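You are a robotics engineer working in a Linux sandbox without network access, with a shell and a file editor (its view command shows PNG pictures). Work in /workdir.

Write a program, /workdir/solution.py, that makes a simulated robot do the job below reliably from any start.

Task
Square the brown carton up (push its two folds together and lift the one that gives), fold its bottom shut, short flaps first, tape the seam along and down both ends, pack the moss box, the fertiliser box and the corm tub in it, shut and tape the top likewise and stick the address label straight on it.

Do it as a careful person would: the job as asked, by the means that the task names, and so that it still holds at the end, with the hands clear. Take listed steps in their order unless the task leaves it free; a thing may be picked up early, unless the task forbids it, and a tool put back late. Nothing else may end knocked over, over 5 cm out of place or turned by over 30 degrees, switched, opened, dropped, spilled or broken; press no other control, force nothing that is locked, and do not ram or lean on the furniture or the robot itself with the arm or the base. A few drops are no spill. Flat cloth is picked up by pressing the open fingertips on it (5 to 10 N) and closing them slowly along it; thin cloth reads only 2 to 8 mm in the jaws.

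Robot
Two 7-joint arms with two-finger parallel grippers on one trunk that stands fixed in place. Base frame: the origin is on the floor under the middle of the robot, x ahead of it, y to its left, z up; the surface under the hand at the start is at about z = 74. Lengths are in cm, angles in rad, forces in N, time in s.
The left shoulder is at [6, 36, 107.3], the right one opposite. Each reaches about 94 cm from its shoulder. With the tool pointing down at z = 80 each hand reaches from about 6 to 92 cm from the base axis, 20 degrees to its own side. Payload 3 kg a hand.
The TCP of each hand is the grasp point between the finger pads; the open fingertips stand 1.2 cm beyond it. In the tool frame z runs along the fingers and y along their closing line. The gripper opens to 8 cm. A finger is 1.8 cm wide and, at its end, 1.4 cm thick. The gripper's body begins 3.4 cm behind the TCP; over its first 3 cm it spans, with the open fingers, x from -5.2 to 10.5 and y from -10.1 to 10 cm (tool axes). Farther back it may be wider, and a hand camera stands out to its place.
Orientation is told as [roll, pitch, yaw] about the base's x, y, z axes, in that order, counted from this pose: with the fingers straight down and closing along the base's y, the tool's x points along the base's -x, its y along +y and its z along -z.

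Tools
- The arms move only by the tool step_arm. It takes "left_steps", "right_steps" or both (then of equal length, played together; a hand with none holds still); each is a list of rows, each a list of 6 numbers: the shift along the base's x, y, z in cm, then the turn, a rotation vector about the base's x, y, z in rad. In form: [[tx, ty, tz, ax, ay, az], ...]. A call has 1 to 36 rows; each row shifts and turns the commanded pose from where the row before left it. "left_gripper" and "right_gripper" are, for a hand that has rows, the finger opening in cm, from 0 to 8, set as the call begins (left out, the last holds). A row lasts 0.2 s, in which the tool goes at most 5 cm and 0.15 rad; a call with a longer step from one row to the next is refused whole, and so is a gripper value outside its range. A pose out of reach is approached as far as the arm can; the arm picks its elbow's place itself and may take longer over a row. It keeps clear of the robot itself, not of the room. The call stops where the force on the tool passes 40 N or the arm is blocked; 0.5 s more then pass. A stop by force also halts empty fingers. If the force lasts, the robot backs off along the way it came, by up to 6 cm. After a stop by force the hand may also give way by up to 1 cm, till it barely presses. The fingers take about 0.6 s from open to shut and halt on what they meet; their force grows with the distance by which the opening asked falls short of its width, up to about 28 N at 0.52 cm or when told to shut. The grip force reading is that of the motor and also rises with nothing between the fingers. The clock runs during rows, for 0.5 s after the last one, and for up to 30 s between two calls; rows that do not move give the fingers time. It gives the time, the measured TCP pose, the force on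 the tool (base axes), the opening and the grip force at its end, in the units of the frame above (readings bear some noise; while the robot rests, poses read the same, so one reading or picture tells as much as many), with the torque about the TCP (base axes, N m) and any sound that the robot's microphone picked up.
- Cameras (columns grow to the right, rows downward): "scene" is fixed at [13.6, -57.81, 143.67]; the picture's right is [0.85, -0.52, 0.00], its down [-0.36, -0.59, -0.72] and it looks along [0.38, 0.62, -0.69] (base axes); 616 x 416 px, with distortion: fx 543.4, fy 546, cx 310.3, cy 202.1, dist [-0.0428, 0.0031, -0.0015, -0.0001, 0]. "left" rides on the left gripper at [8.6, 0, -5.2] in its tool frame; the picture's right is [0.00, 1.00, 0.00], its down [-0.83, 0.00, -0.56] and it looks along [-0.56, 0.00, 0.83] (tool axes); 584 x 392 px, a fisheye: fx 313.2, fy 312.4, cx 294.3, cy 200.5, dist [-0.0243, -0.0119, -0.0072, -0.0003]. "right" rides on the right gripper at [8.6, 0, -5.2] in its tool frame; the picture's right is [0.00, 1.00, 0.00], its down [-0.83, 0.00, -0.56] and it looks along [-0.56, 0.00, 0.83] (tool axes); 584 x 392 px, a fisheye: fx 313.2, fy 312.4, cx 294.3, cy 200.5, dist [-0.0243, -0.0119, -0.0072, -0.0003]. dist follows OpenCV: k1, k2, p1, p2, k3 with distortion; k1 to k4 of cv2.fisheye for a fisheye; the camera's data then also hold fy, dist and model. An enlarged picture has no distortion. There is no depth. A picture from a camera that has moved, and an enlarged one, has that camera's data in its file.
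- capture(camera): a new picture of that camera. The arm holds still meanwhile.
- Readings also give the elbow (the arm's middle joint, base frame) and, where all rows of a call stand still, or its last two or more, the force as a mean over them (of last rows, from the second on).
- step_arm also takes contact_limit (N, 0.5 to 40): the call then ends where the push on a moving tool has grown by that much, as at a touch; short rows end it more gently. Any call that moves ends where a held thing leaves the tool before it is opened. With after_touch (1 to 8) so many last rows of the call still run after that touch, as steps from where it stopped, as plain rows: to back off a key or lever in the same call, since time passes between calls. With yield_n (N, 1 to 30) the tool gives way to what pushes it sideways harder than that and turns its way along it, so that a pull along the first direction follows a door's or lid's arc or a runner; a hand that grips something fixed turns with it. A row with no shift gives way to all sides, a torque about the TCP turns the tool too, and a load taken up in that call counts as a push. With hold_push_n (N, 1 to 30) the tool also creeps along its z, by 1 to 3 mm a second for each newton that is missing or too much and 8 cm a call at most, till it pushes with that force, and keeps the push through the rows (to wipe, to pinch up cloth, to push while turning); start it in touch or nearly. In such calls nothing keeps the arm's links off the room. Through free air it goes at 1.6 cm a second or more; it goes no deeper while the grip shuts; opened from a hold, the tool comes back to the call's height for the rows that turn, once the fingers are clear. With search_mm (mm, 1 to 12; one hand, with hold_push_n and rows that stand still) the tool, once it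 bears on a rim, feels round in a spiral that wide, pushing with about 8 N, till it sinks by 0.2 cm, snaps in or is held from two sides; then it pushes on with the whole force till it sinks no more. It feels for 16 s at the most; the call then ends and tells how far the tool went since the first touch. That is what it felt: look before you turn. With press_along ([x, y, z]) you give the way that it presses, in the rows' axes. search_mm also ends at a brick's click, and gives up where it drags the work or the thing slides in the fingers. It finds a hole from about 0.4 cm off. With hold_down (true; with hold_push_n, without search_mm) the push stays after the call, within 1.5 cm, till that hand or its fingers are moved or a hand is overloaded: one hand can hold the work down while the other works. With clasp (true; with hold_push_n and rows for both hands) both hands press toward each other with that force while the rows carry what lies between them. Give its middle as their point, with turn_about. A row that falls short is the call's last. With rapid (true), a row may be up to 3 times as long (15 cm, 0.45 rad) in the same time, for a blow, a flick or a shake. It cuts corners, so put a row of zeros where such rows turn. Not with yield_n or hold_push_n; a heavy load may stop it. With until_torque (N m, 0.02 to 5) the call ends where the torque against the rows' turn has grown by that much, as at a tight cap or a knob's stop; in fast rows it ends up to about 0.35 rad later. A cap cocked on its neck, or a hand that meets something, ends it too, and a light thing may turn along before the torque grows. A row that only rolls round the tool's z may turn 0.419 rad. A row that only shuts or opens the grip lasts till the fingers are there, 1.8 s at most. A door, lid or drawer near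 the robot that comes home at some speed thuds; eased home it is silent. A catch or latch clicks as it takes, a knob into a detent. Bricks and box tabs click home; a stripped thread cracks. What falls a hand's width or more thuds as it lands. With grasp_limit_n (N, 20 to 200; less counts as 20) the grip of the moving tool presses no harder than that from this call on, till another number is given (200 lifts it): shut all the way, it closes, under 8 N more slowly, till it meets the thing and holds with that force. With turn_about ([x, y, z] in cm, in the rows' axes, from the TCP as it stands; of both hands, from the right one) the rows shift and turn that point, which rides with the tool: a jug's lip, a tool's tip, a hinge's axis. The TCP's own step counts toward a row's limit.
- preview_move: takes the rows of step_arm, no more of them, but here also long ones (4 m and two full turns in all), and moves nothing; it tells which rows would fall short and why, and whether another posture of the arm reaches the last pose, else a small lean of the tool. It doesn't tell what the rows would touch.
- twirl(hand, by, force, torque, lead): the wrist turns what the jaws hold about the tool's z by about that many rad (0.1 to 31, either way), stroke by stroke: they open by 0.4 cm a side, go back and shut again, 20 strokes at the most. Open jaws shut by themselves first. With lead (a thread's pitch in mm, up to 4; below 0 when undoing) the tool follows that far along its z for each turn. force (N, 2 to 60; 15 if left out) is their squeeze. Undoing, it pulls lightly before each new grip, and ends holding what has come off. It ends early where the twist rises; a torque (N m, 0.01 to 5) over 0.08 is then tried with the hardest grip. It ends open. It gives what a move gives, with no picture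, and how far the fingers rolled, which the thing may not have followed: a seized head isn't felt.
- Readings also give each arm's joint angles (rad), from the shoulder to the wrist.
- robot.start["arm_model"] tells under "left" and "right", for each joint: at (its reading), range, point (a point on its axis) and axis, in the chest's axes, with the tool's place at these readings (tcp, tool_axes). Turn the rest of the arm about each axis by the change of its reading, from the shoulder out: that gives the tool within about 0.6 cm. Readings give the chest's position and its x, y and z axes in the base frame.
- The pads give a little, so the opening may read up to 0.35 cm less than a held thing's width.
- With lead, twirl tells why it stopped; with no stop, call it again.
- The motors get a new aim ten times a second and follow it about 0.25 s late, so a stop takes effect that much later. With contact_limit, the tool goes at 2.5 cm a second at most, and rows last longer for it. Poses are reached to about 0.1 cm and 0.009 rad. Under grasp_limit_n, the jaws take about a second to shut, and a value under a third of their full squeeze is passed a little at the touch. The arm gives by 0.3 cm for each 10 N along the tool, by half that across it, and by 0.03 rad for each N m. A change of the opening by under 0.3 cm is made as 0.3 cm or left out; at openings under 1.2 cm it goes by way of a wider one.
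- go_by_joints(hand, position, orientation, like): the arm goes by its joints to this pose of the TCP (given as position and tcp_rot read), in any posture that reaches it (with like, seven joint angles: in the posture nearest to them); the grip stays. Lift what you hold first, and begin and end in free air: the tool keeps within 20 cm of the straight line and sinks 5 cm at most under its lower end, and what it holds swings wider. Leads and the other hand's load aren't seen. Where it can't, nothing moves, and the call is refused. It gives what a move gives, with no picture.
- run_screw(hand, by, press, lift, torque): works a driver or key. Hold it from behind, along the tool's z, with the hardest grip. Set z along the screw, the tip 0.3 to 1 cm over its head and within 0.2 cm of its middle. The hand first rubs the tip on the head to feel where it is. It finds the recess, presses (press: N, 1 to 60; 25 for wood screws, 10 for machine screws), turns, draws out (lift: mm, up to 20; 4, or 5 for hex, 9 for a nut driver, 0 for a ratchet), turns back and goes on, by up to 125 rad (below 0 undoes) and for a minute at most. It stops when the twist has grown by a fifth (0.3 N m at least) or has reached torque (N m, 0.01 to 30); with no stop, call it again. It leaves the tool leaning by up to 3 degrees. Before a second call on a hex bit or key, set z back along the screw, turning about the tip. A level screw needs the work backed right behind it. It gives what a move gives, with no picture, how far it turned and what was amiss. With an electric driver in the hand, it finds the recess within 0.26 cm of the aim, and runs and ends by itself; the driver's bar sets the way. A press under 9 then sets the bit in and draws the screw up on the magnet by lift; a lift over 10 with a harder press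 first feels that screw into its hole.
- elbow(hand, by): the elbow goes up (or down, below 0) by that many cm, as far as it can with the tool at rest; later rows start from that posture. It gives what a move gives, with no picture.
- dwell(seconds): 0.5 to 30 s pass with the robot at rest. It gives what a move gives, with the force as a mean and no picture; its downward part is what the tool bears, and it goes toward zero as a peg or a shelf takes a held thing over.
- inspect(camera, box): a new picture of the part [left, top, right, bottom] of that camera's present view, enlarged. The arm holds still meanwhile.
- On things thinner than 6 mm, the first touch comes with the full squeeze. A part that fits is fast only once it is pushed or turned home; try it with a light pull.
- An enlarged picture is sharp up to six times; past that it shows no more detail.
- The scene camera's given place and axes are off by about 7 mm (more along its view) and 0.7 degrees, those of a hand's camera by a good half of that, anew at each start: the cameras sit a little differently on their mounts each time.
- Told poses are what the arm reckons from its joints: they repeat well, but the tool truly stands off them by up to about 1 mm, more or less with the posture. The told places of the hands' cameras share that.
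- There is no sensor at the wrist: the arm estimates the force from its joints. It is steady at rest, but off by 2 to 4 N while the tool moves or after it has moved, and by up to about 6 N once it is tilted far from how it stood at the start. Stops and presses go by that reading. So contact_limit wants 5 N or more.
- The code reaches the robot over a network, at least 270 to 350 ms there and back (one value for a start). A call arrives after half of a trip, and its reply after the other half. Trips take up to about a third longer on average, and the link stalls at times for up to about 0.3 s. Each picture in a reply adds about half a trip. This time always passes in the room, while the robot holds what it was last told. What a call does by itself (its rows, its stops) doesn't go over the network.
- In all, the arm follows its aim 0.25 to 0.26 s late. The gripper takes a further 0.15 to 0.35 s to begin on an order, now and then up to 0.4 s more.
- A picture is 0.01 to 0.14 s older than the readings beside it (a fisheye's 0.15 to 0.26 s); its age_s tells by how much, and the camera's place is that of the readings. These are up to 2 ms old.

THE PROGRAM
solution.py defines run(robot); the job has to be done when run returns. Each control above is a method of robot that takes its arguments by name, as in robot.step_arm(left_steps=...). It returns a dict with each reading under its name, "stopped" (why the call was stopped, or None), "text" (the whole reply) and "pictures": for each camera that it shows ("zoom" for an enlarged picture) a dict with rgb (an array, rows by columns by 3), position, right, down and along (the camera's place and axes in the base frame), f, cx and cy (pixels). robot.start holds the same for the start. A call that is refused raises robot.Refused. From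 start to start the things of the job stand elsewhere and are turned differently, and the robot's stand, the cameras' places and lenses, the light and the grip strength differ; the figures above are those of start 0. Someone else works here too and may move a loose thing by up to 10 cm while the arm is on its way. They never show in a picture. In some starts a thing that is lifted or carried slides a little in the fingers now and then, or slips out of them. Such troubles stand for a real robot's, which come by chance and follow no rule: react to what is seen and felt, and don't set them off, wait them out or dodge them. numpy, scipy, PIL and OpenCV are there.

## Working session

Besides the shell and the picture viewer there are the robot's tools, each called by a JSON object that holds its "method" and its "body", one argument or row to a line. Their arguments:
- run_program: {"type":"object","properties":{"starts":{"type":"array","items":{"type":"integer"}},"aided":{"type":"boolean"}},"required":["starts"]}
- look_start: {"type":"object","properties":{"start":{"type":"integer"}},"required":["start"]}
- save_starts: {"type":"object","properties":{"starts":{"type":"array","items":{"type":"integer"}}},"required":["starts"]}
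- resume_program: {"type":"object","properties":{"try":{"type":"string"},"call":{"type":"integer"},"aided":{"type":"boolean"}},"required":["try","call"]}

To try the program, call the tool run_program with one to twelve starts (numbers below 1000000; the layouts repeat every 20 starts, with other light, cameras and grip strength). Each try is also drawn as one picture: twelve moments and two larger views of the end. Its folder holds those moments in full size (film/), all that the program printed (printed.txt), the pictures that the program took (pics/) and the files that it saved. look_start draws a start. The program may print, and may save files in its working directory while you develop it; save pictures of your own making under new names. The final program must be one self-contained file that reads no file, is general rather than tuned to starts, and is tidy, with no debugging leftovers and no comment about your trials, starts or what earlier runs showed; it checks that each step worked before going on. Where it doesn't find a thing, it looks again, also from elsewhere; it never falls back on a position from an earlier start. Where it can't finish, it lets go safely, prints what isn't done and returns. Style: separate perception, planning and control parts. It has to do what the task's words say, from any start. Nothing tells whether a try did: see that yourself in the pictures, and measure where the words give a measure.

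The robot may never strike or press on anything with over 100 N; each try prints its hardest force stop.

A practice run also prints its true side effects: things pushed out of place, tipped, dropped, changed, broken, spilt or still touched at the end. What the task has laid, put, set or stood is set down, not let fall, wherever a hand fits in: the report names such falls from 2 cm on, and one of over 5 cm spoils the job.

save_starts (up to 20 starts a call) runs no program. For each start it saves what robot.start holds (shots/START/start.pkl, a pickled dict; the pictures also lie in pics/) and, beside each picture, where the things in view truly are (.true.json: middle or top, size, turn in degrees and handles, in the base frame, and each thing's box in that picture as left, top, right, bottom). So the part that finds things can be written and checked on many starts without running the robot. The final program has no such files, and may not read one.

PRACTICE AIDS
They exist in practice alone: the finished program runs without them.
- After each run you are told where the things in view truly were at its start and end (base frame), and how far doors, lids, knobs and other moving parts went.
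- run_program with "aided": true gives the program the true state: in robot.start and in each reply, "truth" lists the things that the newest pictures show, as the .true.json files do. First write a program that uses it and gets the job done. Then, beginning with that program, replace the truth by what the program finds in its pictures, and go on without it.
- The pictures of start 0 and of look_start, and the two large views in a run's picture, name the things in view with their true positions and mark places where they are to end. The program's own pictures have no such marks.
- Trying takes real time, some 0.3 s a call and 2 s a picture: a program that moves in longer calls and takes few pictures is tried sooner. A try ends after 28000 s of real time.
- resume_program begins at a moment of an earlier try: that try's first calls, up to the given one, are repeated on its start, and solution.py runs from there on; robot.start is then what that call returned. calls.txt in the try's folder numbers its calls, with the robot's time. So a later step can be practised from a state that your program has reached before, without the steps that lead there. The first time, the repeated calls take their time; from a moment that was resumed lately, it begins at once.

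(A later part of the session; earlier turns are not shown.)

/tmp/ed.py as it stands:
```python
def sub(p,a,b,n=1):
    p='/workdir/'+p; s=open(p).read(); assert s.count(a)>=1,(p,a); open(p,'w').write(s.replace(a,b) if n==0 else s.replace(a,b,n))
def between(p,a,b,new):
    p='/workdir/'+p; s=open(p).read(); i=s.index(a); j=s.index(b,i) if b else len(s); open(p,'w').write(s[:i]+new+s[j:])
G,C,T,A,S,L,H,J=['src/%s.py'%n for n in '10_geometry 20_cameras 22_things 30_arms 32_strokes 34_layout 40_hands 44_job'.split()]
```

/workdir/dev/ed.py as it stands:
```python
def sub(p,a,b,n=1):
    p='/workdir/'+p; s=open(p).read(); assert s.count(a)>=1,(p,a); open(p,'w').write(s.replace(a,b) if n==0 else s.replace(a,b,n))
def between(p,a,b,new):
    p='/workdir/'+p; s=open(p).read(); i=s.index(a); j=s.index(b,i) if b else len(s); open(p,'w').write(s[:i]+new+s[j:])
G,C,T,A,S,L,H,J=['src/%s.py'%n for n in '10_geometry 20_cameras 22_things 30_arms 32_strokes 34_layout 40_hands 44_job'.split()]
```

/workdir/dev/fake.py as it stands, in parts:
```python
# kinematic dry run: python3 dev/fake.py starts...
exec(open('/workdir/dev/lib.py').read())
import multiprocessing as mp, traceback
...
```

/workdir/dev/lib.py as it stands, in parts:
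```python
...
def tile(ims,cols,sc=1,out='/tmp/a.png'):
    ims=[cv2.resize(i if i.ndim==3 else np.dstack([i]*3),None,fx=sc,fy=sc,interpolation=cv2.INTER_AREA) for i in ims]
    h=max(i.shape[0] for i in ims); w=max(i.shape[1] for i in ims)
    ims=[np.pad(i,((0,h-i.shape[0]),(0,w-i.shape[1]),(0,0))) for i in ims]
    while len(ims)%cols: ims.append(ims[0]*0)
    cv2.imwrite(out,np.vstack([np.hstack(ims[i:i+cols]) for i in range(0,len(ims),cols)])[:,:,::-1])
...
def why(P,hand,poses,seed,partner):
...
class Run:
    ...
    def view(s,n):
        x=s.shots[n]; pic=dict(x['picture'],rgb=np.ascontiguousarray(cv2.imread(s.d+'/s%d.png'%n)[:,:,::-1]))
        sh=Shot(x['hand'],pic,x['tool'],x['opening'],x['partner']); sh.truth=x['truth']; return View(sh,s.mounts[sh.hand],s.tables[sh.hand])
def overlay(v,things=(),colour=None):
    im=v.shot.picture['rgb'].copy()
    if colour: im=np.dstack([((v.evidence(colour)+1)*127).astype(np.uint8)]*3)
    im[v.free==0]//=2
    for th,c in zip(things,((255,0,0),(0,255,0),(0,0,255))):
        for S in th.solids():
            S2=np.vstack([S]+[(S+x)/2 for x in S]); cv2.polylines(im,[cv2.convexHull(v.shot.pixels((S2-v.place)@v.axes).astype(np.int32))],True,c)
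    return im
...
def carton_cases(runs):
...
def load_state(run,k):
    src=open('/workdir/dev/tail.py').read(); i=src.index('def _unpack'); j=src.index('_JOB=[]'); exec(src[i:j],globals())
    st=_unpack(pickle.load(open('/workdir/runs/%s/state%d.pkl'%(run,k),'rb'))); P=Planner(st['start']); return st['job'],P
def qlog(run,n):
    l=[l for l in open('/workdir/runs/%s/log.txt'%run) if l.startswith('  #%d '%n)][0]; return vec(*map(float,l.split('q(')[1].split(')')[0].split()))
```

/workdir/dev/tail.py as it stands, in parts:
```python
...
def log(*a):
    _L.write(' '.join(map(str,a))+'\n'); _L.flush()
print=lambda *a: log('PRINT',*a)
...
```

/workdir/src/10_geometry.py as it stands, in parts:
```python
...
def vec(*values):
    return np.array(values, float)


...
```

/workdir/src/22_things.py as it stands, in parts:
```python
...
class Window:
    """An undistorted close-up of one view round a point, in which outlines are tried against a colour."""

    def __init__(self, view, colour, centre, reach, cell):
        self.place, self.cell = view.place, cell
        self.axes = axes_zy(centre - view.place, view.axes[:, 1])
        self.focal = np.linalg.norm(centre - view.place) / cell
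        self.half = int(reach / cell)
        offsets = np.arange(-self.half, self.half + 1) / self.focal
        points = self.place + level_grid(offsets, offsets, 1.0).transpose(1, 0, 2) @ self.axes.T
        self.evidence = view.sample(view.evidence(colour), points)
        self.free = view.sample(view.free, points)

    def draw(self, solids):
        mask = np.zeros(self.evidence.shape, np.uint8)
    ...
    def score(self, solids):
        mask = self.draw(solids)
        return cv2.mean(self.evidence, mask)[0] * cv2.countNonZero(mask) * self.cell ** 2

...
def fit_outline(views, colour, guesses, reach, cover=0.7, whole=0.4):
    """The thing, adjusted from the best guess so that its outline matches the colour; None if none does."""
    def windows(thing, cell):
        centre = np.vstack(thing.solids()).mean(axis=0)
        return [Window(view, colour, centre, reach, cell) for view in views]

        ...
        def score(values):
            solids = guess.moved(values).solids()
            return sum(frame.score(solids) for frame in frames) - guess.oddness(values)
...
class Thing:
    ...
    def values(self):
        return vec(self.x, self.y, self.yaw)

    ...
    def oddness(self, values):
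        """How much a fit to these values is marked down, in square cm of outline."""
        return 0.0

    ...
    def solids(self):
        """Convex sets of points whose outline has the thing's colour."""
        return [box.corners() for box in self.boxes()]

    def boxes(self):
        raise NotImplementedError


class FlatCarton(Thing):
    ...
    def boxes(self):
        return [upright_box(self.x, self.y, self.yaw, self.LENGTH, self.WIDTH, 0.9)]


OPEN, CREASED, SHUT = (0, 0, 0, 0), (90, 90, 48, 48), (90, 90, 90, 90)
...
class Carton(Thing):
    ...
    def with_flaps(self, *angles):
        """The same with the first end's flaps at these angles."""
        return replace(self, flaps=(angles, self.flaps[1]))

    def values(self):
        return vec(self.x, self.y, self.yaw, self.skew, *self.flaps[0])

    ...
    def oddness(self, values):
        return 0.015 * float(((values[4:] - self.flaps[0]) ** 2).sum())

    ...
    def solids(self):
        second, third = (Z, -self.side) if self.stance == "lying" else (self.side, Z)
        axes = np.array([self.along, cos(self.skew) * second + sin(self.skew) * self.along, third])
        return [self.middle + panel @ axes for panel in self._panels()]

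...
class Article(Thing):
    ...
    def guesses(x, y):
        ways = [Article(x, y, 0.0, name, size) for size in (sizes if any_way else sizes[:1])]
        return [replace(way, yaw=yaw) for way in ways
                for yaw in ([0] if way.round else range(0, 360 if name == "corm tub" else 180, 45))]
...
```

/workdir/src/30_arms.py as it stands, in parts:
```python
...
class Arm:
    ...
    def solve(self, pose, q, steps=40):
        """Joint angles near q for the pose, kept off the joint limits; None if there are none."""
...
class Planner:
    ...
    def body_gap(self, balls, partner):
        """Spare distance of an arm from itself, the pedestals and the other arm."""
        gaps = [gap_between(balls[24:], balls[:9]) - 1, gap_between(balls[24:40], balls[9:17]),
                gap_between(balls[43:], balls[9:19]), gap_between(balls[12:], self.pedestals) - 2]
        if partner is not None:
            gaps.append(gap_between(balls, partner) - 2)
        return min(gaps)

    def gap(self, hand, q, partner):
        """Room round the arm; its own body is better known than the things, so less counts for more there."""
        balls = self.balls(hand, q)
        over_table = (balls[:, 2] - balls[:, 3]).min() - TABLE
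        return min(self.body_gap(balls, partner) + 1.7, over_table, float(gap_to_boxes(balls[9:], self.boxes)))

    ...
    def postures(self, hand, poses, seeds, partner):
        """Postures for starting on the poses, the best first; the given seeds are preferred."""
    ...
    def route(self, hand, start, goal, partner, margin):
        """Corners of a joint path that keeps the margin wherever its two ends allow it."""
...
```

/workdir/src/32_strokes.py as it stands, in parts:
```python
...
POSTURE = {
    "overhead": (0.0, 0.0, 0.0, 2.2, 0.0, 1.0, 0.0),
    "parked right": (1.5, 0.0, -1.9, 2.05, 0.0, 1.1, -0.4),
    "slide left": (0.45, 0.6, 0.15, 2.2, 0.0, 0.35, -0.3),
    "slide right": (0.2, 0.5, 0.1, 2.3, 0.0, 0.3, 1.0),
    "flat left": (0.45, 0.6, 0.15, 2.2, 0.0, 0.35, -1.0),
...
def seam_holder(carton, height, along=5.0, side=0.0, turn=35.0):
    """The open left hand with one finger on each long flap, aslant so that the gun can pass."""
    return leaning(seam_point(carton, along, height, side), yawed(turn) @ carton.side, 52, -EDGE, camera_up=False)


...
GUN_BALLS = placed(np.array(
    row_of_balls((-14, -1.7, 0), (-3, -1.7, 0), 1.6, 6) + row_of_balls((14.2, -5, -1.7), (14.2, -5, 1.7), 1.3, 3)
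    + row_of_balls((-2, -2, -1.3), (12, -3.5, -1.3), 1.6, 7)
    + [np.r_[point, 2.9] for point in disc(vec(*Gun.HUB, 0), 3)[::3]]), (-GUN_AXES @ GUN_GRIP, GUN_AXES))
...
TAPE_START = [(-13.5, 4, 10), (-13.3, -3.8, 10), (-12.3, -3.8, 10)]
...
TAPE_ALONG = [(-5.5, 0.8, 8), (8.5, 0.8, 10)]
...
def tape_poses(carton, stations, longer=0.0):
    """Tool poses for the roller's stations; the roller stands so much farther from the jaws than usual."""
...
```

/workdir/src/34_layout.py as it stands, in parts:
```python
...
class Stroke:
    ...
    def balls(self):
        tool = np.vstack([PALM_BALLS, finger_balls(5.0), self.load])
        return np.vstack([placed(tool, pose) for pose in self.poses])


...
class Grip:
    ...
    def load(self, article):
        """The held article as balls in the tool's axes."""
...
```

```bash
cd /workdir; W=130 ./sm 079 | grep -v "MOVED\|PLACES"
```

```text
== 079_start102
T: make room: the fertiliser box is not in the jaws.
  TAPE down 4.2 6.5 off -0.1 0.0 []
T: stand it upright: a move was stopped: stopped in row 3 (left hand): the force on the tool passed its limit at 43 N (the reading
T: stand it upright: a move was stopped: stopped in row 3 (left hand): the force on the tool passed its limit at 40 N (the reading
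T: stand it upright: no way found for the left arm.
PRINT Not done: stand it upright; spread the top's long flaps; pack the moss box; pack the fertiliser box; pack the corm tub; fold
== 079_start107
PRINT The tape was not heard to be cut.
  TAPE down 0.0 0.5 off 0.1 0.0 ['the right end']
T: tape the bottom: there is no tape on the right end.
  TAPE down 0.0 0.5 off 0.1 -0.2 ['the right end']
T: tape the bottom: no way found for the right arm.
  TAPE down 4.0 0.8 off 0.0 0.0 ['the right end']
T: tape the bottom: no way found for the right arm.
  TAPE down 3.5 0.8 off 0.0 0.0 ['the right end']
T: tape the bottom: no way found for the right arm.
PRINT Not done: tape the bottom; lay the carton down; stand it upright; spread the top's long flaps; pack the moss box; pack the f
== 079_start108
T: tape the bottom: no way found for the right arm.
  TAPE down 4.0 6.0 off -0.1 -0.1 []
T: stand it upright: a move was stopped: stopped in row 3 (left hand): the force on the tool passed its limit at 46 N (the reading
T: stand it upright: a move was stopped: stopped in row 3 (left hand): the force on the tool passed its limit at 48 N (the reading
T: stand it upright: a move was stopped: stopped in row 3 (left hand): the force on the tool passed its limit at 42 N (the reading
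T: stand it upright: a move was stopped: stopped in row 3 (left hand): the force on the tool passed its limit at 44 N (the reading
PRINT Not done: stand it upright; spread the top's long flaps; pack the moss box; pack the fertiliser box; pack the corm tub; fold
== 079_start109
T: stand it bottom up: the left hand fell short of its aim.
  TAPE down 4.0 6.2 off -0.1 0.0 []
T: stand it upright: a move was stopped: stopped in row 3 (left hand): the force on the tool passed its limit at 46 N (the reading
T: stand it upright: the left hand fell short of its aim.
T: stand it upright: no way found for the left arm.
PRINT Not done: stand it upright; spread the top's long flaps; pack the moss box; pack the fertiliser box; pack the corm tub; fold
== 079_start110
  TAPE down 4.0 6.5 off -0.1 0.0 []
T: stand it upright: a move was stopped: stopped in row 3 (left hand): the force on the tool passed its limit at 46 N (the reading
T: stand it upright: a move was stopped: stopped in row 3 (left hand): the force on the tool passed its limit at 42 N (the reading
  TAPE down 5.5 8.0 off -0.1 0.0 []
T: stick the label on: a move was stopped: stopped in row 1 (right hand): the force on the tool passed its limit at 40 N (the read
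PRINT The job is done.
== 079_start114
  TAPE down 4.8 5.8 off -0.1 0.0 []
T: stand it upright: a move was stopped: stopped in row 2 (left hand): the force on the tool passed its limit at 41 N (the reading
T: stand it upright: a move was stopped: stopped in row 3 (left hand): the force on the tool passed its limit at 40 N (the reading
  REFUSED
T: stand it upright: no way found for the left arm.
PRINT Not done: stand it upright; spread the top's long flaps; pack the moss box; pack the fertiliser box; pack the corm tub; fold
```

```bash
cd /workdir && sed -n '/STEP 7 /,$p' runs/079_start108/log.txt | grep -E "carry_by|FIT|PRINT|STEP" | cut -c1-150 | sed 's/STOP.*/STOP/' | head -24; grep PLACES runs/079_start108/log.txt;  grep -B6 "fell short" runs/079_start109/log.txt | head -8 | cut -c1-150
```

```text
STEP 7 lay the carton down call 276 t=635
  FIT Carton  (48.4 -9.2 -82.2 -1.2 1.5 3.0 0.0 2.6) v4 ERR 0.06 0.22 -0.3 | z80.8 w88 T0,0,5,0 B90,90,90,90
STEP 8 stand it upright call 299 t=685
  #301 step carry_by_flap:248 L(34.9 -0.8 84.3) F(-1 -1 -2) o3.00
  #302 step carry_by_flap:249 L(37.4 -0.5 82.8) F(-1 -2 -2) o3.00
  #303 step carry_by_flap:251 L(37.4 -0.5 82.9) F(-1 -2 -0) o0.32
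  #304 step carry_by_flap:252 L(51.4 1.4 91.5) F(2 1 -1) o0.31
  #305 step carry_by_flap:253 L(51.4 1.4 89.0) F(2 1 -1) o0.31
  #306 step carry_by_flap:254 L(51.5 1.4 88.5) F(2 2 0) o0.31
  #307 step carry_by_flap:255 L(51.5 1.4 88.5) F(2 1 -0) o3.01
  #308 step carry_by_flap:256 L(56.5 1.4 97.2) F(1 0 -0) o3.01
  FIT Carton  (52.4 -8.6 -92.1 -0.6 16.1 12.0 25.5 8.6) v4 ERR -0.18 3.22 -0.4 | z78.7 w88 T-1,0,5,0 B90,90,90,90
  #320 step carry_by_flap:248 L(40.4 2.0 84.3) F(1 -1 -2) o3.01
  #321 step carry_by_flap:249 L(43.0 1.8 82.9) F(0 -1 0) o3.01
  #322 step carry_by_flap:251 L(43.0 1.8 82.9) F(0 -1 0) o0.00
  #323 step carry_by_flap:252 L(51.6 1.2 91.5) F(1 1 0) o0.00
  #324 step carry_by_flap:253 L(51.7 0.9 91.0) F(1 0 5) o1.00 STOP
PRINT Trouble while trying to stand it upright: a move was stopped: stopped in row 3 (left hand): the force on the tool passed its limit at 46 N (the 
  FIT Carton  (53.6 -9.2 -99.6 0.1 22.5 15.4 28.1 12.0) v4 ERR -0.08 2.79 -0.4 | z78.7 w88 T-1,0,5,0 B90,90,90,90
STEP 8 stand it upright call 338 t=781
  #340 step carry_by_flap:248 L(43.1 2.9 84.3) F(-0 -2 -1) o3.01
  #341 step carry_by_flap:249 L(45.7 2.4 82.8) F(-0 -1 -1) o3.01
  #342 step carry_by_flap:251 L(45.7 2.4 82.8) F(0 -1 -1) o0.00
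  #343 step carry_by_flap:252 L(51.7 1.3 91.5) F(2 2 0) o0.00
  PLACES ['(49.5 -8.9 -91.0)', '(48.0 -8.9 -81.0)', '(49.5 -8.9 -91.0)', '(46.5 -8.9 -91.0)']
  #99 step carry_by_flap:251 L(39.1 -19.8 82.9) F(1 -2 -1) o0.31
  #100 step carry_by_flap:252 L(58.7 -8.4 98.0) F(2 1 -3) o0.31
  #101 step carry_by_flap:253 L(58.7 -8.5 95.5) F(2 -0 -2) o0.31
  #102 step carry_by_flap:254 L(58.7 -8.4 95.0) F(0 -1 0) o0.31
  #103 step carry_by_flap:255 L(58.7 -8.5 95.0) F(0 -1 0) o3.03
  #104 step carry_by_flap:256 L(59.1 -8.5 95.9) F(1 -0 -2) o3.03
PRINT Trouble while trying to stand it bottom up: the left hand fell short of its aim.
--
```

```bash
cd /workdir && cat > /tmp/q.py <<'E'
exec(open('/workdir/dev/lib.py').read())
n=0; ims=[]
for name,f,vs,gs,t in carton_cases(['079_start108','079_start110','079_start102']):
    if len(gs)==3 and (n<1 or name!=last):
        n+=1; last=name
        fr=[Window(v,'card',gs[0].middle,27,27/220) for v in vs]
        res=[fit_outline(vs,'card',[g],27) for g in (gs[0],gs[2],replace(gs[2],x=gs[0].x,y=gs[0].y,yaw=gs[0].yaw))]
        print(name,f['stage'],t.values()[:3])
        for r,g in zip(res+[t],(gs[0],gs[2],gs[2],t)):
            if r: print('  ',r.stance,r.values(),'%.0f'%sum(x.score(r.solids()) for x in fr),'odd %.0f'%g.oddness(r.values()))
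        if n==1: ims=[overlay(v,[r for r in res[:2] if r]) for v in vs]
    if len(gs)==3 and f['stage']=='stand it upright' and name=='079_start108' and 'done' not in globals():
        done=1; fr=[Window(v,'card',gs[0].middle,27,27/220) for v in vs]
        res=[fit_outline(vs,'card',[g],27) for g in (gs[0],gs[2])]
        for r,g in zip(res+[t],(gs[0],gs[2],t)):
            if r: print('UP',r.stance,r.values(),'%.0f'%sum(x.score(r.solids()) for x in fr),'odd %.0f'%g.oddness(r.values()))
        ims=[overlay(v,[r for r in res[:2] if r]) for v in vs]
tile(ims,2,0.8)
E
python3 /tmp/q.py
```

```text
079_start108 stand it bottom up [ 50.4   -8.7  -92.29]
   on flaps [ 50.78  -8.61 -92.25   3.     0.38   0.    -0.75   2.25] 1558 odd 0
   lying [ 52.15  -8.55 -93.25   0.12  22.5   26.25  41.62 -34.88] 1161 odd 61
   lying [ 52.38  -8.61 -92.56   0.62  22.12  26.62  39.38 -28.12] 1152 odd 52
   on flaps [ 50.4   -8.7  -92.29   4.3   -1.    -0.     0.1    0.  ] 1532 odd 0
UP upright [ 49.5   -8.58 -91.94   0.     0.75   4.12   0.     6.  ] 1742 odd 1
UP lying [ 52.31  -8.61 -91.78  -1.25  16.5   12.    25.5    9.75] 1653 odd 15
UP upright [ 49.15  -8.7  -91.72  -2.5   -0.6   -0.     0.3    4.6 ] 1709 odd 0
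079_start110 stand it bottom up [ 50.1   -9.9  -92.29]
   on flaps [ 50.38  -9.73 -92.88   3.25   1.88   0.    -1.5    2.62] 1504 odd 0
   lying [ 51.49  -9.86 -94.12   0.5   23.62  27.38  43.88 -36.38] 1070 odd 63
   lying [ 51.75  -9.91 -93.81   0.25  21.38  25.5   41.62 -31.5 ] 1061 odd 53
   on flaps [ 50.1   -9.9  -92.29   4.2   -0.2   -0.     0.2    0.  ] 1492 odd 0
079_start102 stand it bottom up [ 48.8  -14.2  -91.72]
   on flaps [ 48.97 -14.11 -92.25   3.38   0.75   0.38  -1.12   1.88] 1566 odd 0
   lying [ 50.53 -14.35 -95.72   0.88  19.12  25.5  -57.   -28.5 ] 1105 odd 71
   lying [ 50.5  -14.3  -94.75   1.38  19.88  25.88  39.   -28.5 ] 1119 odd 49
   on flaps [ 48.8  -14.2  -91.72   4.2   -0.2    0.     0.1    0.  ] 1561 odd 0
```

View /tmp/a.png

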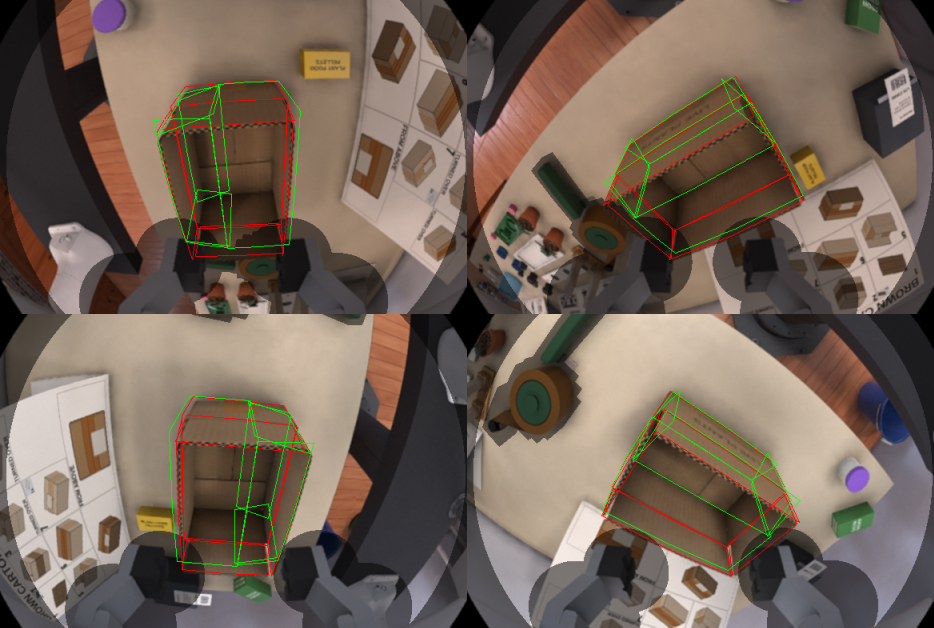

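```bash
cd /workdir && cat > /tmp/ed1.py <<'E'
exec(open('/workdir/dev/ed.py').read())
sub(T,'''    """An undistorted close-up of one view round a point, in which outlines are tried against a colour."""

    def __init__(self, view, colour, centre, reach, cell):''','''    """An undistorted close-up of one view round a point, in which outlines are tried against a colour.

    Its reach and the size of its cells are measured at the anchor, so that windows with one anchor can be compared.
    """

    def __init__(self, view, colour, centre, anchor, reach, cell):''')
sub(T,'self.focal = np.linalg.norm(centre - view.place) / cell','self.focal = np.linalg.norm(anchor - view.place) / cell')
sub(T,'''        centre = np.vstack(thing.solids()).mean(axis=0)
        return [Window(view, colour, centre, reach, cell) for view in views]''','''        centre, anchor = [np.vstack(one.solids()).mean(axis=0) for one in (thing, guesses[0])]
        return [Window(view, colour, centre, anchor, reach, cell) for view in views]''')
E
python3 /tmp/ed1.py; sed -n '/STEP 6 /,$p' runs/079_start107/log.txt | grep -E "hold_shut|_tape|FIT|TAPE|PRINT" | grep -v "go_b\|capt" | sed 's/ step / /' | cut -c1-125 | head -38; grep PLACES runs/079_start107/log.txt; grep -B7 "no way" runs/079_start108/log.txt | cut -c1-140;  grep -B4 -A1 "PRINT Trouble while trying to stick" runs/079_start110/log.txt | cut -c1-140; grep -B7 -A8 "not in the jaws" runs/079_start102/log.txt | grep "FIT\|MOVED\|take\|close" | cut -c1-140
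```

```text
  FIT Gun  (64.8 -40.5 -14.4) v1 ERR -0.00 0.14 -0.4 | z76.9 tilt0
  FIT Gun  (64.8 -40.5 -14.4) v1 ERR -0.03 0.10 -0.4 | z76.9 tilt0
  #175 hold_shut:423 L(51.8 -20.4 96.3) F(-1 -1 1) o8.00
  #176 hold_shut:424 L(51.8 -20.4 92.2) F(-1 -1 9) o8.00
  #177 hold_shut:425 L(51.8 -20.6 91.2) F(-1 -1 17) o8.00
  #181 start_tape:484 R(52.5 -1.9 104.8) F(-2 2 -3) o2.18
  #182 anchor_tape:471 R(52.5 -2.9 104.8) F(-1 3 -4) o2.18
  #183 anchor_tape:473 R(52.5 -4.5 107.4) F(0 5 -9) o2.24 rip, rip
  #184 start_tape:487 R(52.4 -6.5 109.7) F(-1 3 5) o2.18 rip
  #185 start_tape:494 R(52.3 -9.1 109.7) F(-2 4 8) o2.18 rip
  #186 end_tape:508 L(51.7 -20.4 93.4) F(-1 -1 -1) o8.00
  #187 end_tape:509 L(43.9 -10.6 95.3) F(-1 -3 1) o8.00 rip
  #188 end_tape:510 R(51.8 -23.8 109.7) F(-2 4 7) o2.18 rip, rip, rip, rip
  #189 end_tape:511 L(47.5 -10.7 93.3) F(-2 -1 2) o8.00
  #190 end_tape:512 L(47.5 -10.8 91.2) F(-2 0 18) o8.00
  #191 end_tape:513 R(51.5 -33.8 107.6) F(-2 0 -4) o2.62 snap
  #192 end_tape:513 R(51.2 -40.1 103.0) F(-0 0 -5) o2.62
  #193 finish_tape:499 R(51.1 -41.7 100.0) F(-1 -1 -5) o2.69
  #194 finish_tape:501 R(51.2 -42.4 94.6) F(-1 -4 -3) o2.82
  #195 finish_tape:499 R(51.1 -41.5 100.1) F(-0 2 -6) o2.85
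  #196 finish_tape:501 R(51.1 -42.0 94.6) F(-1 -3 -4) o2.85
  #197 finish_tape:499 R(51.1 -41.4 100.1) F(-2 1 -7) o2.85
  #198 finish_tape:501 R(51.1 -41.3 94.7) F(0 -3 -5) o2.85
  #199 end_tape:517 R(51.1 -39.7 98.5) F(-1 0 -7) o2.85
  #200 end_tape:517 R(51.2 -37.4 100.8) F(-0 -6 0) o2.78
  #201 end_tape:517 R(51.3 -35.5 102.1) F(-3 -7 -0) o2.69
  #202 end_tape:517 R(51.4 -34.1 102.8) F(-0 -6 1) o2.62
  #203 end_tape:517 R(51.3 -32.8 103.2) F(-0 -7 0) o2.59
  #204 end_tape:517 R(51.4 -31.6 103.7) F(-2 -8 2) o2.53
  #205 end_tape:520 R(51.3 -37.0 114.0) F(-2 2 -8) o2.30
  #206 end_tape:521 L(45.9 -10.7 101.3) F(-1 -0 -0) o8.00
PRINT The tape was not heard to be cut.
  FIT Carton  (53.1 -10.0 -84.0 0.6 90.0 90.0 90.0 90.0) v4 ERR -0.03 0.03 0.3 | z85.1 w87 T?,1,4,0 B90,90,90,90
  TAPE down 0.0 0.5 off 0.1 0.0 ['the right end']
PRINT Trouble while trying to tape the bottom: there is no tape on the right end.
  FIT Carton  (53.1 -10.1 -83.3 1.8 90.0 90.0 90.0 90.0) v4 ERR 0.01 0.06 0.9 | z85.1 w87 T?,1,4,0 B90,90,90,90
  TAPE down 0.0 0.5 off 0.1 -0.2 ['the right end']
  FIT Gun  (70.7 -42.0 -15.0) v1 ERR 0.06 0.13 0.0 | z76.9 tilt0
  PLACES ['(52.5 -14.9 -96.0)', '(51.0 -13.4 -91.0)', '(52.5 -13.4 -91.0)', '(52.5 -14.9 -91.0)']
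  #175 go_b travel:28 L(61.1 25.4 126.7) F(2 0 -0) o5.00 q(0.7 -0.2 -0.6 1.9 0.3 1.1 0.6)
  #176 go_b travel:28 L(61.8 7.2 104.5) F(1 -0 -0) o5.00 q(1.4 0.4 -1.0 1.8 0.2 1.1 1.0)
  #177 go_b travel:28 L(49.7 -13.8 106.3) F(-1 -0 -2) o5.00 q(2.1 1.1 -1.4 1.7 0.2 1.1 1.4)
  #178 go_b travel:28 L(49.8 -13.7 100.3) F(-0 -2 -2) o5.00 q(2.0 1.1 -1.3 1.7 0.2 1.0 1.5)
  #179 step hold_shut:423 L(49.7 -13.7 96.3) F(-1 -0 -1) o8.00
  #180 step hold_shut:424 L(49.9 -13.7 92.2) F(0 -1 6) o8.00
  #181 step hold_shut:425 L(49.7 -13.9 91.3) F(-0 -2 17) o8.00
PRINT Trouble while trying to tape the bottom: no way found for the right arm.
  #551 step stick_label:567 L(46.1 -5.8 87.3) F(-2 -1 1) o1.02
  #552 step stick_label:568 R(45.5 -10.9 87.0) F(-1 1 1) o2.49
  #553 step stick_label:569 R(45.5 -10.8 85.3) F(-5 5 23) o2.49
  #554 step stick_label:570 L(46.0 -6.1 86.1) F(-2 -1 -0) o1.80 STOP stopped in row 1 (right hand): the force on the tool passed its limit 
PRINT Trouble while trying to stick the label on: a move was stopped: stopped in row 1 (right hand): the force on the tool passed its limit 
  #555 step get_clear:615 R(45.2 -12.4 87.8) F(-1 2 0) o2.49
  #24 capt close_in:109 
  FIT Article fert (39.6 9.4 45.3) v1 ERR 0.11 0.03 -0.7 | z75.5 tilt0
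  #25 step close_in:117 L(39.5 9.4 80.9) F(1 -2 -0) o6.40
  #26 step close_in:118 L(39.6 9.4 76.9) F(3 -1 -1) o6.40
  #27 step take:129 L(39.6 9.4 76.9) F(2 -1 -1) o0.04
  #28 step take:131 L(39.6 9.4 76.9) F(2 -1 -1) o6.40
  MOVED fertiliser box (39.5 9.3 75.5) -> (42.6 13.8 75.5)
  FIT Article fert (42.9 13.9 47.5) v1 ERR 0.25 -0.13 -0.5 | z75.5 tilt0
```

```bash
cd /workdir && for r in 079_start110 078_start100; do sed -n '/STEP 16 /,$p' runs/$r/log.txt | grep -E "_label|FIT L" | grep -v "capt" | sed 's/ step / /; s/ q(.*//' | cut -c1-110 | head -17; done; cat > /tmp/q.py <<'E'
exec(open('/workdir/dev/lib.py').read())
import re
run='079_start108'
J,P=load_state(run,6); W=J['world']; c=W.carton.with_flaps(*SHUT); print(c.values()[:3])
W=replace(W,gun=None,carton=c); P.boxes=W.boxes(); P.load['right']=GUN_BALLS; P.opening={'left':8,'right':2.2}
ql=P.arms['left'].solve(seam_holder(c,-0.9),qlog(run,178))
n=[int(l.split()[0][1:]) for l in open('/workdir/runs/%s/log.txt'%run) if ' R(' in l and 'q(' in l and int(l.split()[0][1:])<178][-1]
partner=P.balls('left',ql); qs=qlog(run,n)
poses=tape_poses(c,TAPE_START+TAPE_ALONG[:1])
for k in range(3):
  for g in P.postures('right',poses,[vec(*POSTURE['tape']),qs],partner)[:3]:
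    b=P.balls('right',g); print(g,'%.1f %.1f %.1f'%(P.gap('right',g,partner),P.body_gap(b,partner),P.gap('right',qs,partner)),[P.route('right',qs,g,partner,m) is not None for m in (4,2)])
why(P,'right',poses,POSTURE['tape'],partner)
E
python3 /tmp/q.py
```

```text
  #536 go_b take_label:547 L(65.7 21.4 93.8) F(-0 0 -0) o7.98
  FIT Label  (70.1 22.0 11.2) v1 ERR 0.15 0.11 0.2 | z81.5 tilt0
  #539 take_label:553 L(63.9 20.8 83.5) F(0 2 1) o6.00
  #540 take_label:554 L(66.8 21.4 83.5) F(-0 1 -1) o4.98
  #541 take_label:555 L(66.8 21.4 83.5) F(1 2 -2) o0.99
  #542 take_label:556 L(65.3 21.0 85.1) F(0 2 -1) o0.99
  #543 take_label:557 L(59.0 19.8 95.6) F(2 2 -2) o0.99
  #550 stick_label:566 L(46.1 -5.8 90.2) F(-3 -0 0) o1.02
  #551 stick_label:567 L(46.1 -5.8 87.3) F(-2 -1 1) o1.02
  #552 stick_label:568 R(45.5 -10.9 87.0) F(-1 1 1) o2.49
  #553 stick_label:569 R(45.5 -10.8 85.3) F(-5 5 23) o2.49
  #554 stick_label:570 L(46.0 -6.1 86.1) F(-2 -1 -0) o1.80 STOP stopped in row 1 (right hand): the force on th
  #579 stick_label:566 L(46.1 -5.6 90.2) F(-2 -0 0) o1.53
  #580 stick_label:567 L(46.1 -5.6 87.3) F(-2 -0 1) o1.53
  #581 stick_label:568 R(45.3 -10.9 87.0) F(-0 -0 2) o2.49
  #582 stick_label:569 R(45.3 -10.9 85.0) F(-4 1 16) o2.46
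  #583 stick_label:570 L(46.0 -5.6 87.3) F(-2 -0 0) o1.53
  #442 go_b take_label:533 L(52.3 14.4 93.9) F(2 0 2) o8.00
  FIT Label  (57.1 14.5 0.9) v1 ERR 0.08 0.02 -0.1 | z81.5 tilt0
  #445 take_label:539 L(50.6 14.4 83.5) F(0 -2 -0) o4.97
  #446 take_label:540 L(53.7 14.5 83.5) F(1 -1 1) o4.97
  #447 take_label:541 L(53.7 14.6 83.7) F(1 -1 6) o0.05
  #448 take_label:542 L(52.1 14.5 85.0) F(2 -1 0) o0.05
  #449 take_label:543 L(45.6 14.3 95.5) F(2 -0 -2) o0.05
  #456 stick_label:552 L(47.8 -12.0 90.2) F(2 -2 1) o0.03
  #457 stick_label:553 L(47.7 -12.0 87.4) F(1 -0 1) o0.03
  #458 stick_label:554 R(47.4 -17.1 87.0) F(0 -1 0) o2.50
  #459 stick_label:555 R(47.6 -17.1 85.1) F(-6 -2 19) o2.50
  #460 stick_label:556 L(47.7 -11.9 87.4) F(2 -3 -0) o1.52
  #461 stick_label:558 L(47.8 -9.8 89.5) F(2 -1 -0) o1.52
  #462 stick_label:559 L(48.1 0.6 100.3) F(2 -1 -2) o1.52
  #463 stick_label:560 R(47.5 -17.2 87.0) F(0 -1 -0) o2.50
  #464 stick_label:562 R(47.5 -13.6 86.3) F(-0 -0 1) o2.50
  #465 stick_label:563 R(47.6 -13.5 84.9) F(-5 -4 17) o2.55
[ 50.03  -8.46 -89.28]
[0.31 1.05 0.51 0.63 0.61 2.42 0.95] 0.0 -1.7 7.8 [True, True]
[0.36 1.04 0.36 0.61 0.72 2.45 0.92] -0.1 -1.8 7.8 [True, True]
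[0.32 1.05 0.46 0.63 0.64 2.43 0.94] 0.2 -1.5 7.8 [True, True]
[0.31 1.05 0.51 0.63 0.61 2.42 0.95] 0.0 -1.7 7.8 [True, True]
[0.36 1.04 0.36 0.61 0.72 2.45 0.92] -0.1 -1.8 7.8 [True, True]
[0.35 1.05 0.4  0.62 0.69 2.44 0.93] 0.3 -1.4 7.8 [True, True]
[0.31 1.05 0.51 0.63 0.61 2.42 0.95] 0.0 -1.7 7.8 [True, True]
[0.36 1.04 0.36 0.61 0.72 2.45 0.92] -0.1 -1.8 7.8 [True, True]
[0.34 1.05 0.42 0.62 0.68 2.44 0.93] 0.3 -1.4 7.8 [True, True]
    [0.31 1.05 0.51 0.63 0.61 2.42 0.95] room 0.53 20.7(24,8) 8.3(33,16) 6.0(43,16) 36.8(12,9) arms 0.3(6,40)
    [0.3  1.02 0.43 0.85 0.54 2.29 0.75] room 0.70 21.6(50,8) 10.2(34,16) 6.0(43,16) 36.8(12,9) arms 1.6(6,40)
    [0.28 0.99 0.42 0.9  0.53 2.28 0.72] room 0.74 21.6(50,8) 10.4(34,16) 6.0(43,16) 36.7(12,9) arms 2.8(8,20)
    [0.18 0.82 0.41 1.07 0.52 2.34 0.69] room 0.78 20.4(50,8) 10.2(34,16) 5.4(43,16) 36.2(12,9) arms 4.5(56,48)
```

```bash
cd /workdir && ls && wc -l src/* && cat build && cat sm
```

```text
bak
build
dev
fk
last
lg
mk
mkr
pics
pv
runs
shots
sm
solution.py
src
start0
   149 src/10_geometry.py
   181 src/20_cameras.py
   467 src/22_things.py
   248 src/30_arms.py
   239 src/32_strokes.py
   276 src/34_layout.py
   172 src/40_hands.py
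   677 src/44_job.py
  2409 total
#!/usr/bin/env python3
"""./build final | ./build [last step] [run dir, step to resume from]"""
import glob,sys,base64,pickle,os
s='\n\n'.join(open(f).read().strip()+'\n' for f in sorted(glob.glob('/workdir/src/*.py')))
a=sys.argv[1:]
if a[:1]!=['final']:
    res=None
    if len(a)>1:
        raw=open('/workdir/runs/%s/state%s.pkl'%(a[1],a[2]),'rb').read(); res=base64.b64encode(raw).decode(); print('call',pickle.loads(raw)['n'])
    s+='\nPEEK=%r\nPEEK_THINGS=%r\nJOB_LINE=%d'%(os.environ.get('PEEK','').split(),[x for x in os.environ.get('THINGS','').split(',') if x],s[:s.index('# Control: the job')].count('\n')-1)
    s+='\nSTRICT=%r'%bool(os.environ.get('STRICT'))
    s+='\nLAST=%s\nRESUME=%r\n'%(a[0] if a else 99,res)+open('/workdir/dev/tail.py').read()
if os.environ.get('EXP'): s+='\n'+open(os.environ['EXP']).read()
open('/workdir/solution.py','w').write(s)
compile(s,'solution.py','exec')
import subprocess
os.makedirs('/tmp/smoke',exist_ok=True)
subprocess.run(['python3','-c',"""
import runpy,pickle
class Done(BaseException): pass
class R:
    class Refused(Exception): pass
    start=pickle.load(open('/workdir/shots/0/start.pkl','rb'))
    def __getattr__(s,n):
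        def f(**k): raise Done
        return f
try: runpy.run_path('/workdir/solution.py')['run'](R()); print('SMOKE: no call', open('log.txt').read()[-600:])
except Done: print('smoke ok')
"""],cwd='/tmp/smoke')
#!/bin/bash
# ./sm run... : summary
for r in "$@"; do for d in /workdir/runs/$r*; do echo "== $(basename $d)"; grep -E "TROUBLE|CRASH|TAPE|MOVED|PRINT|REFUSED|None|Error|PLACES" $d/log.txt | grep -v "MOVED.*packed" | sed 's/PRINT Trouble while trying to/T:/; s/REFUSED go_by_joints it found no way there; nothing moved/REFUSED/' | cut -c1-${W:-170} | uniq; done; done
```

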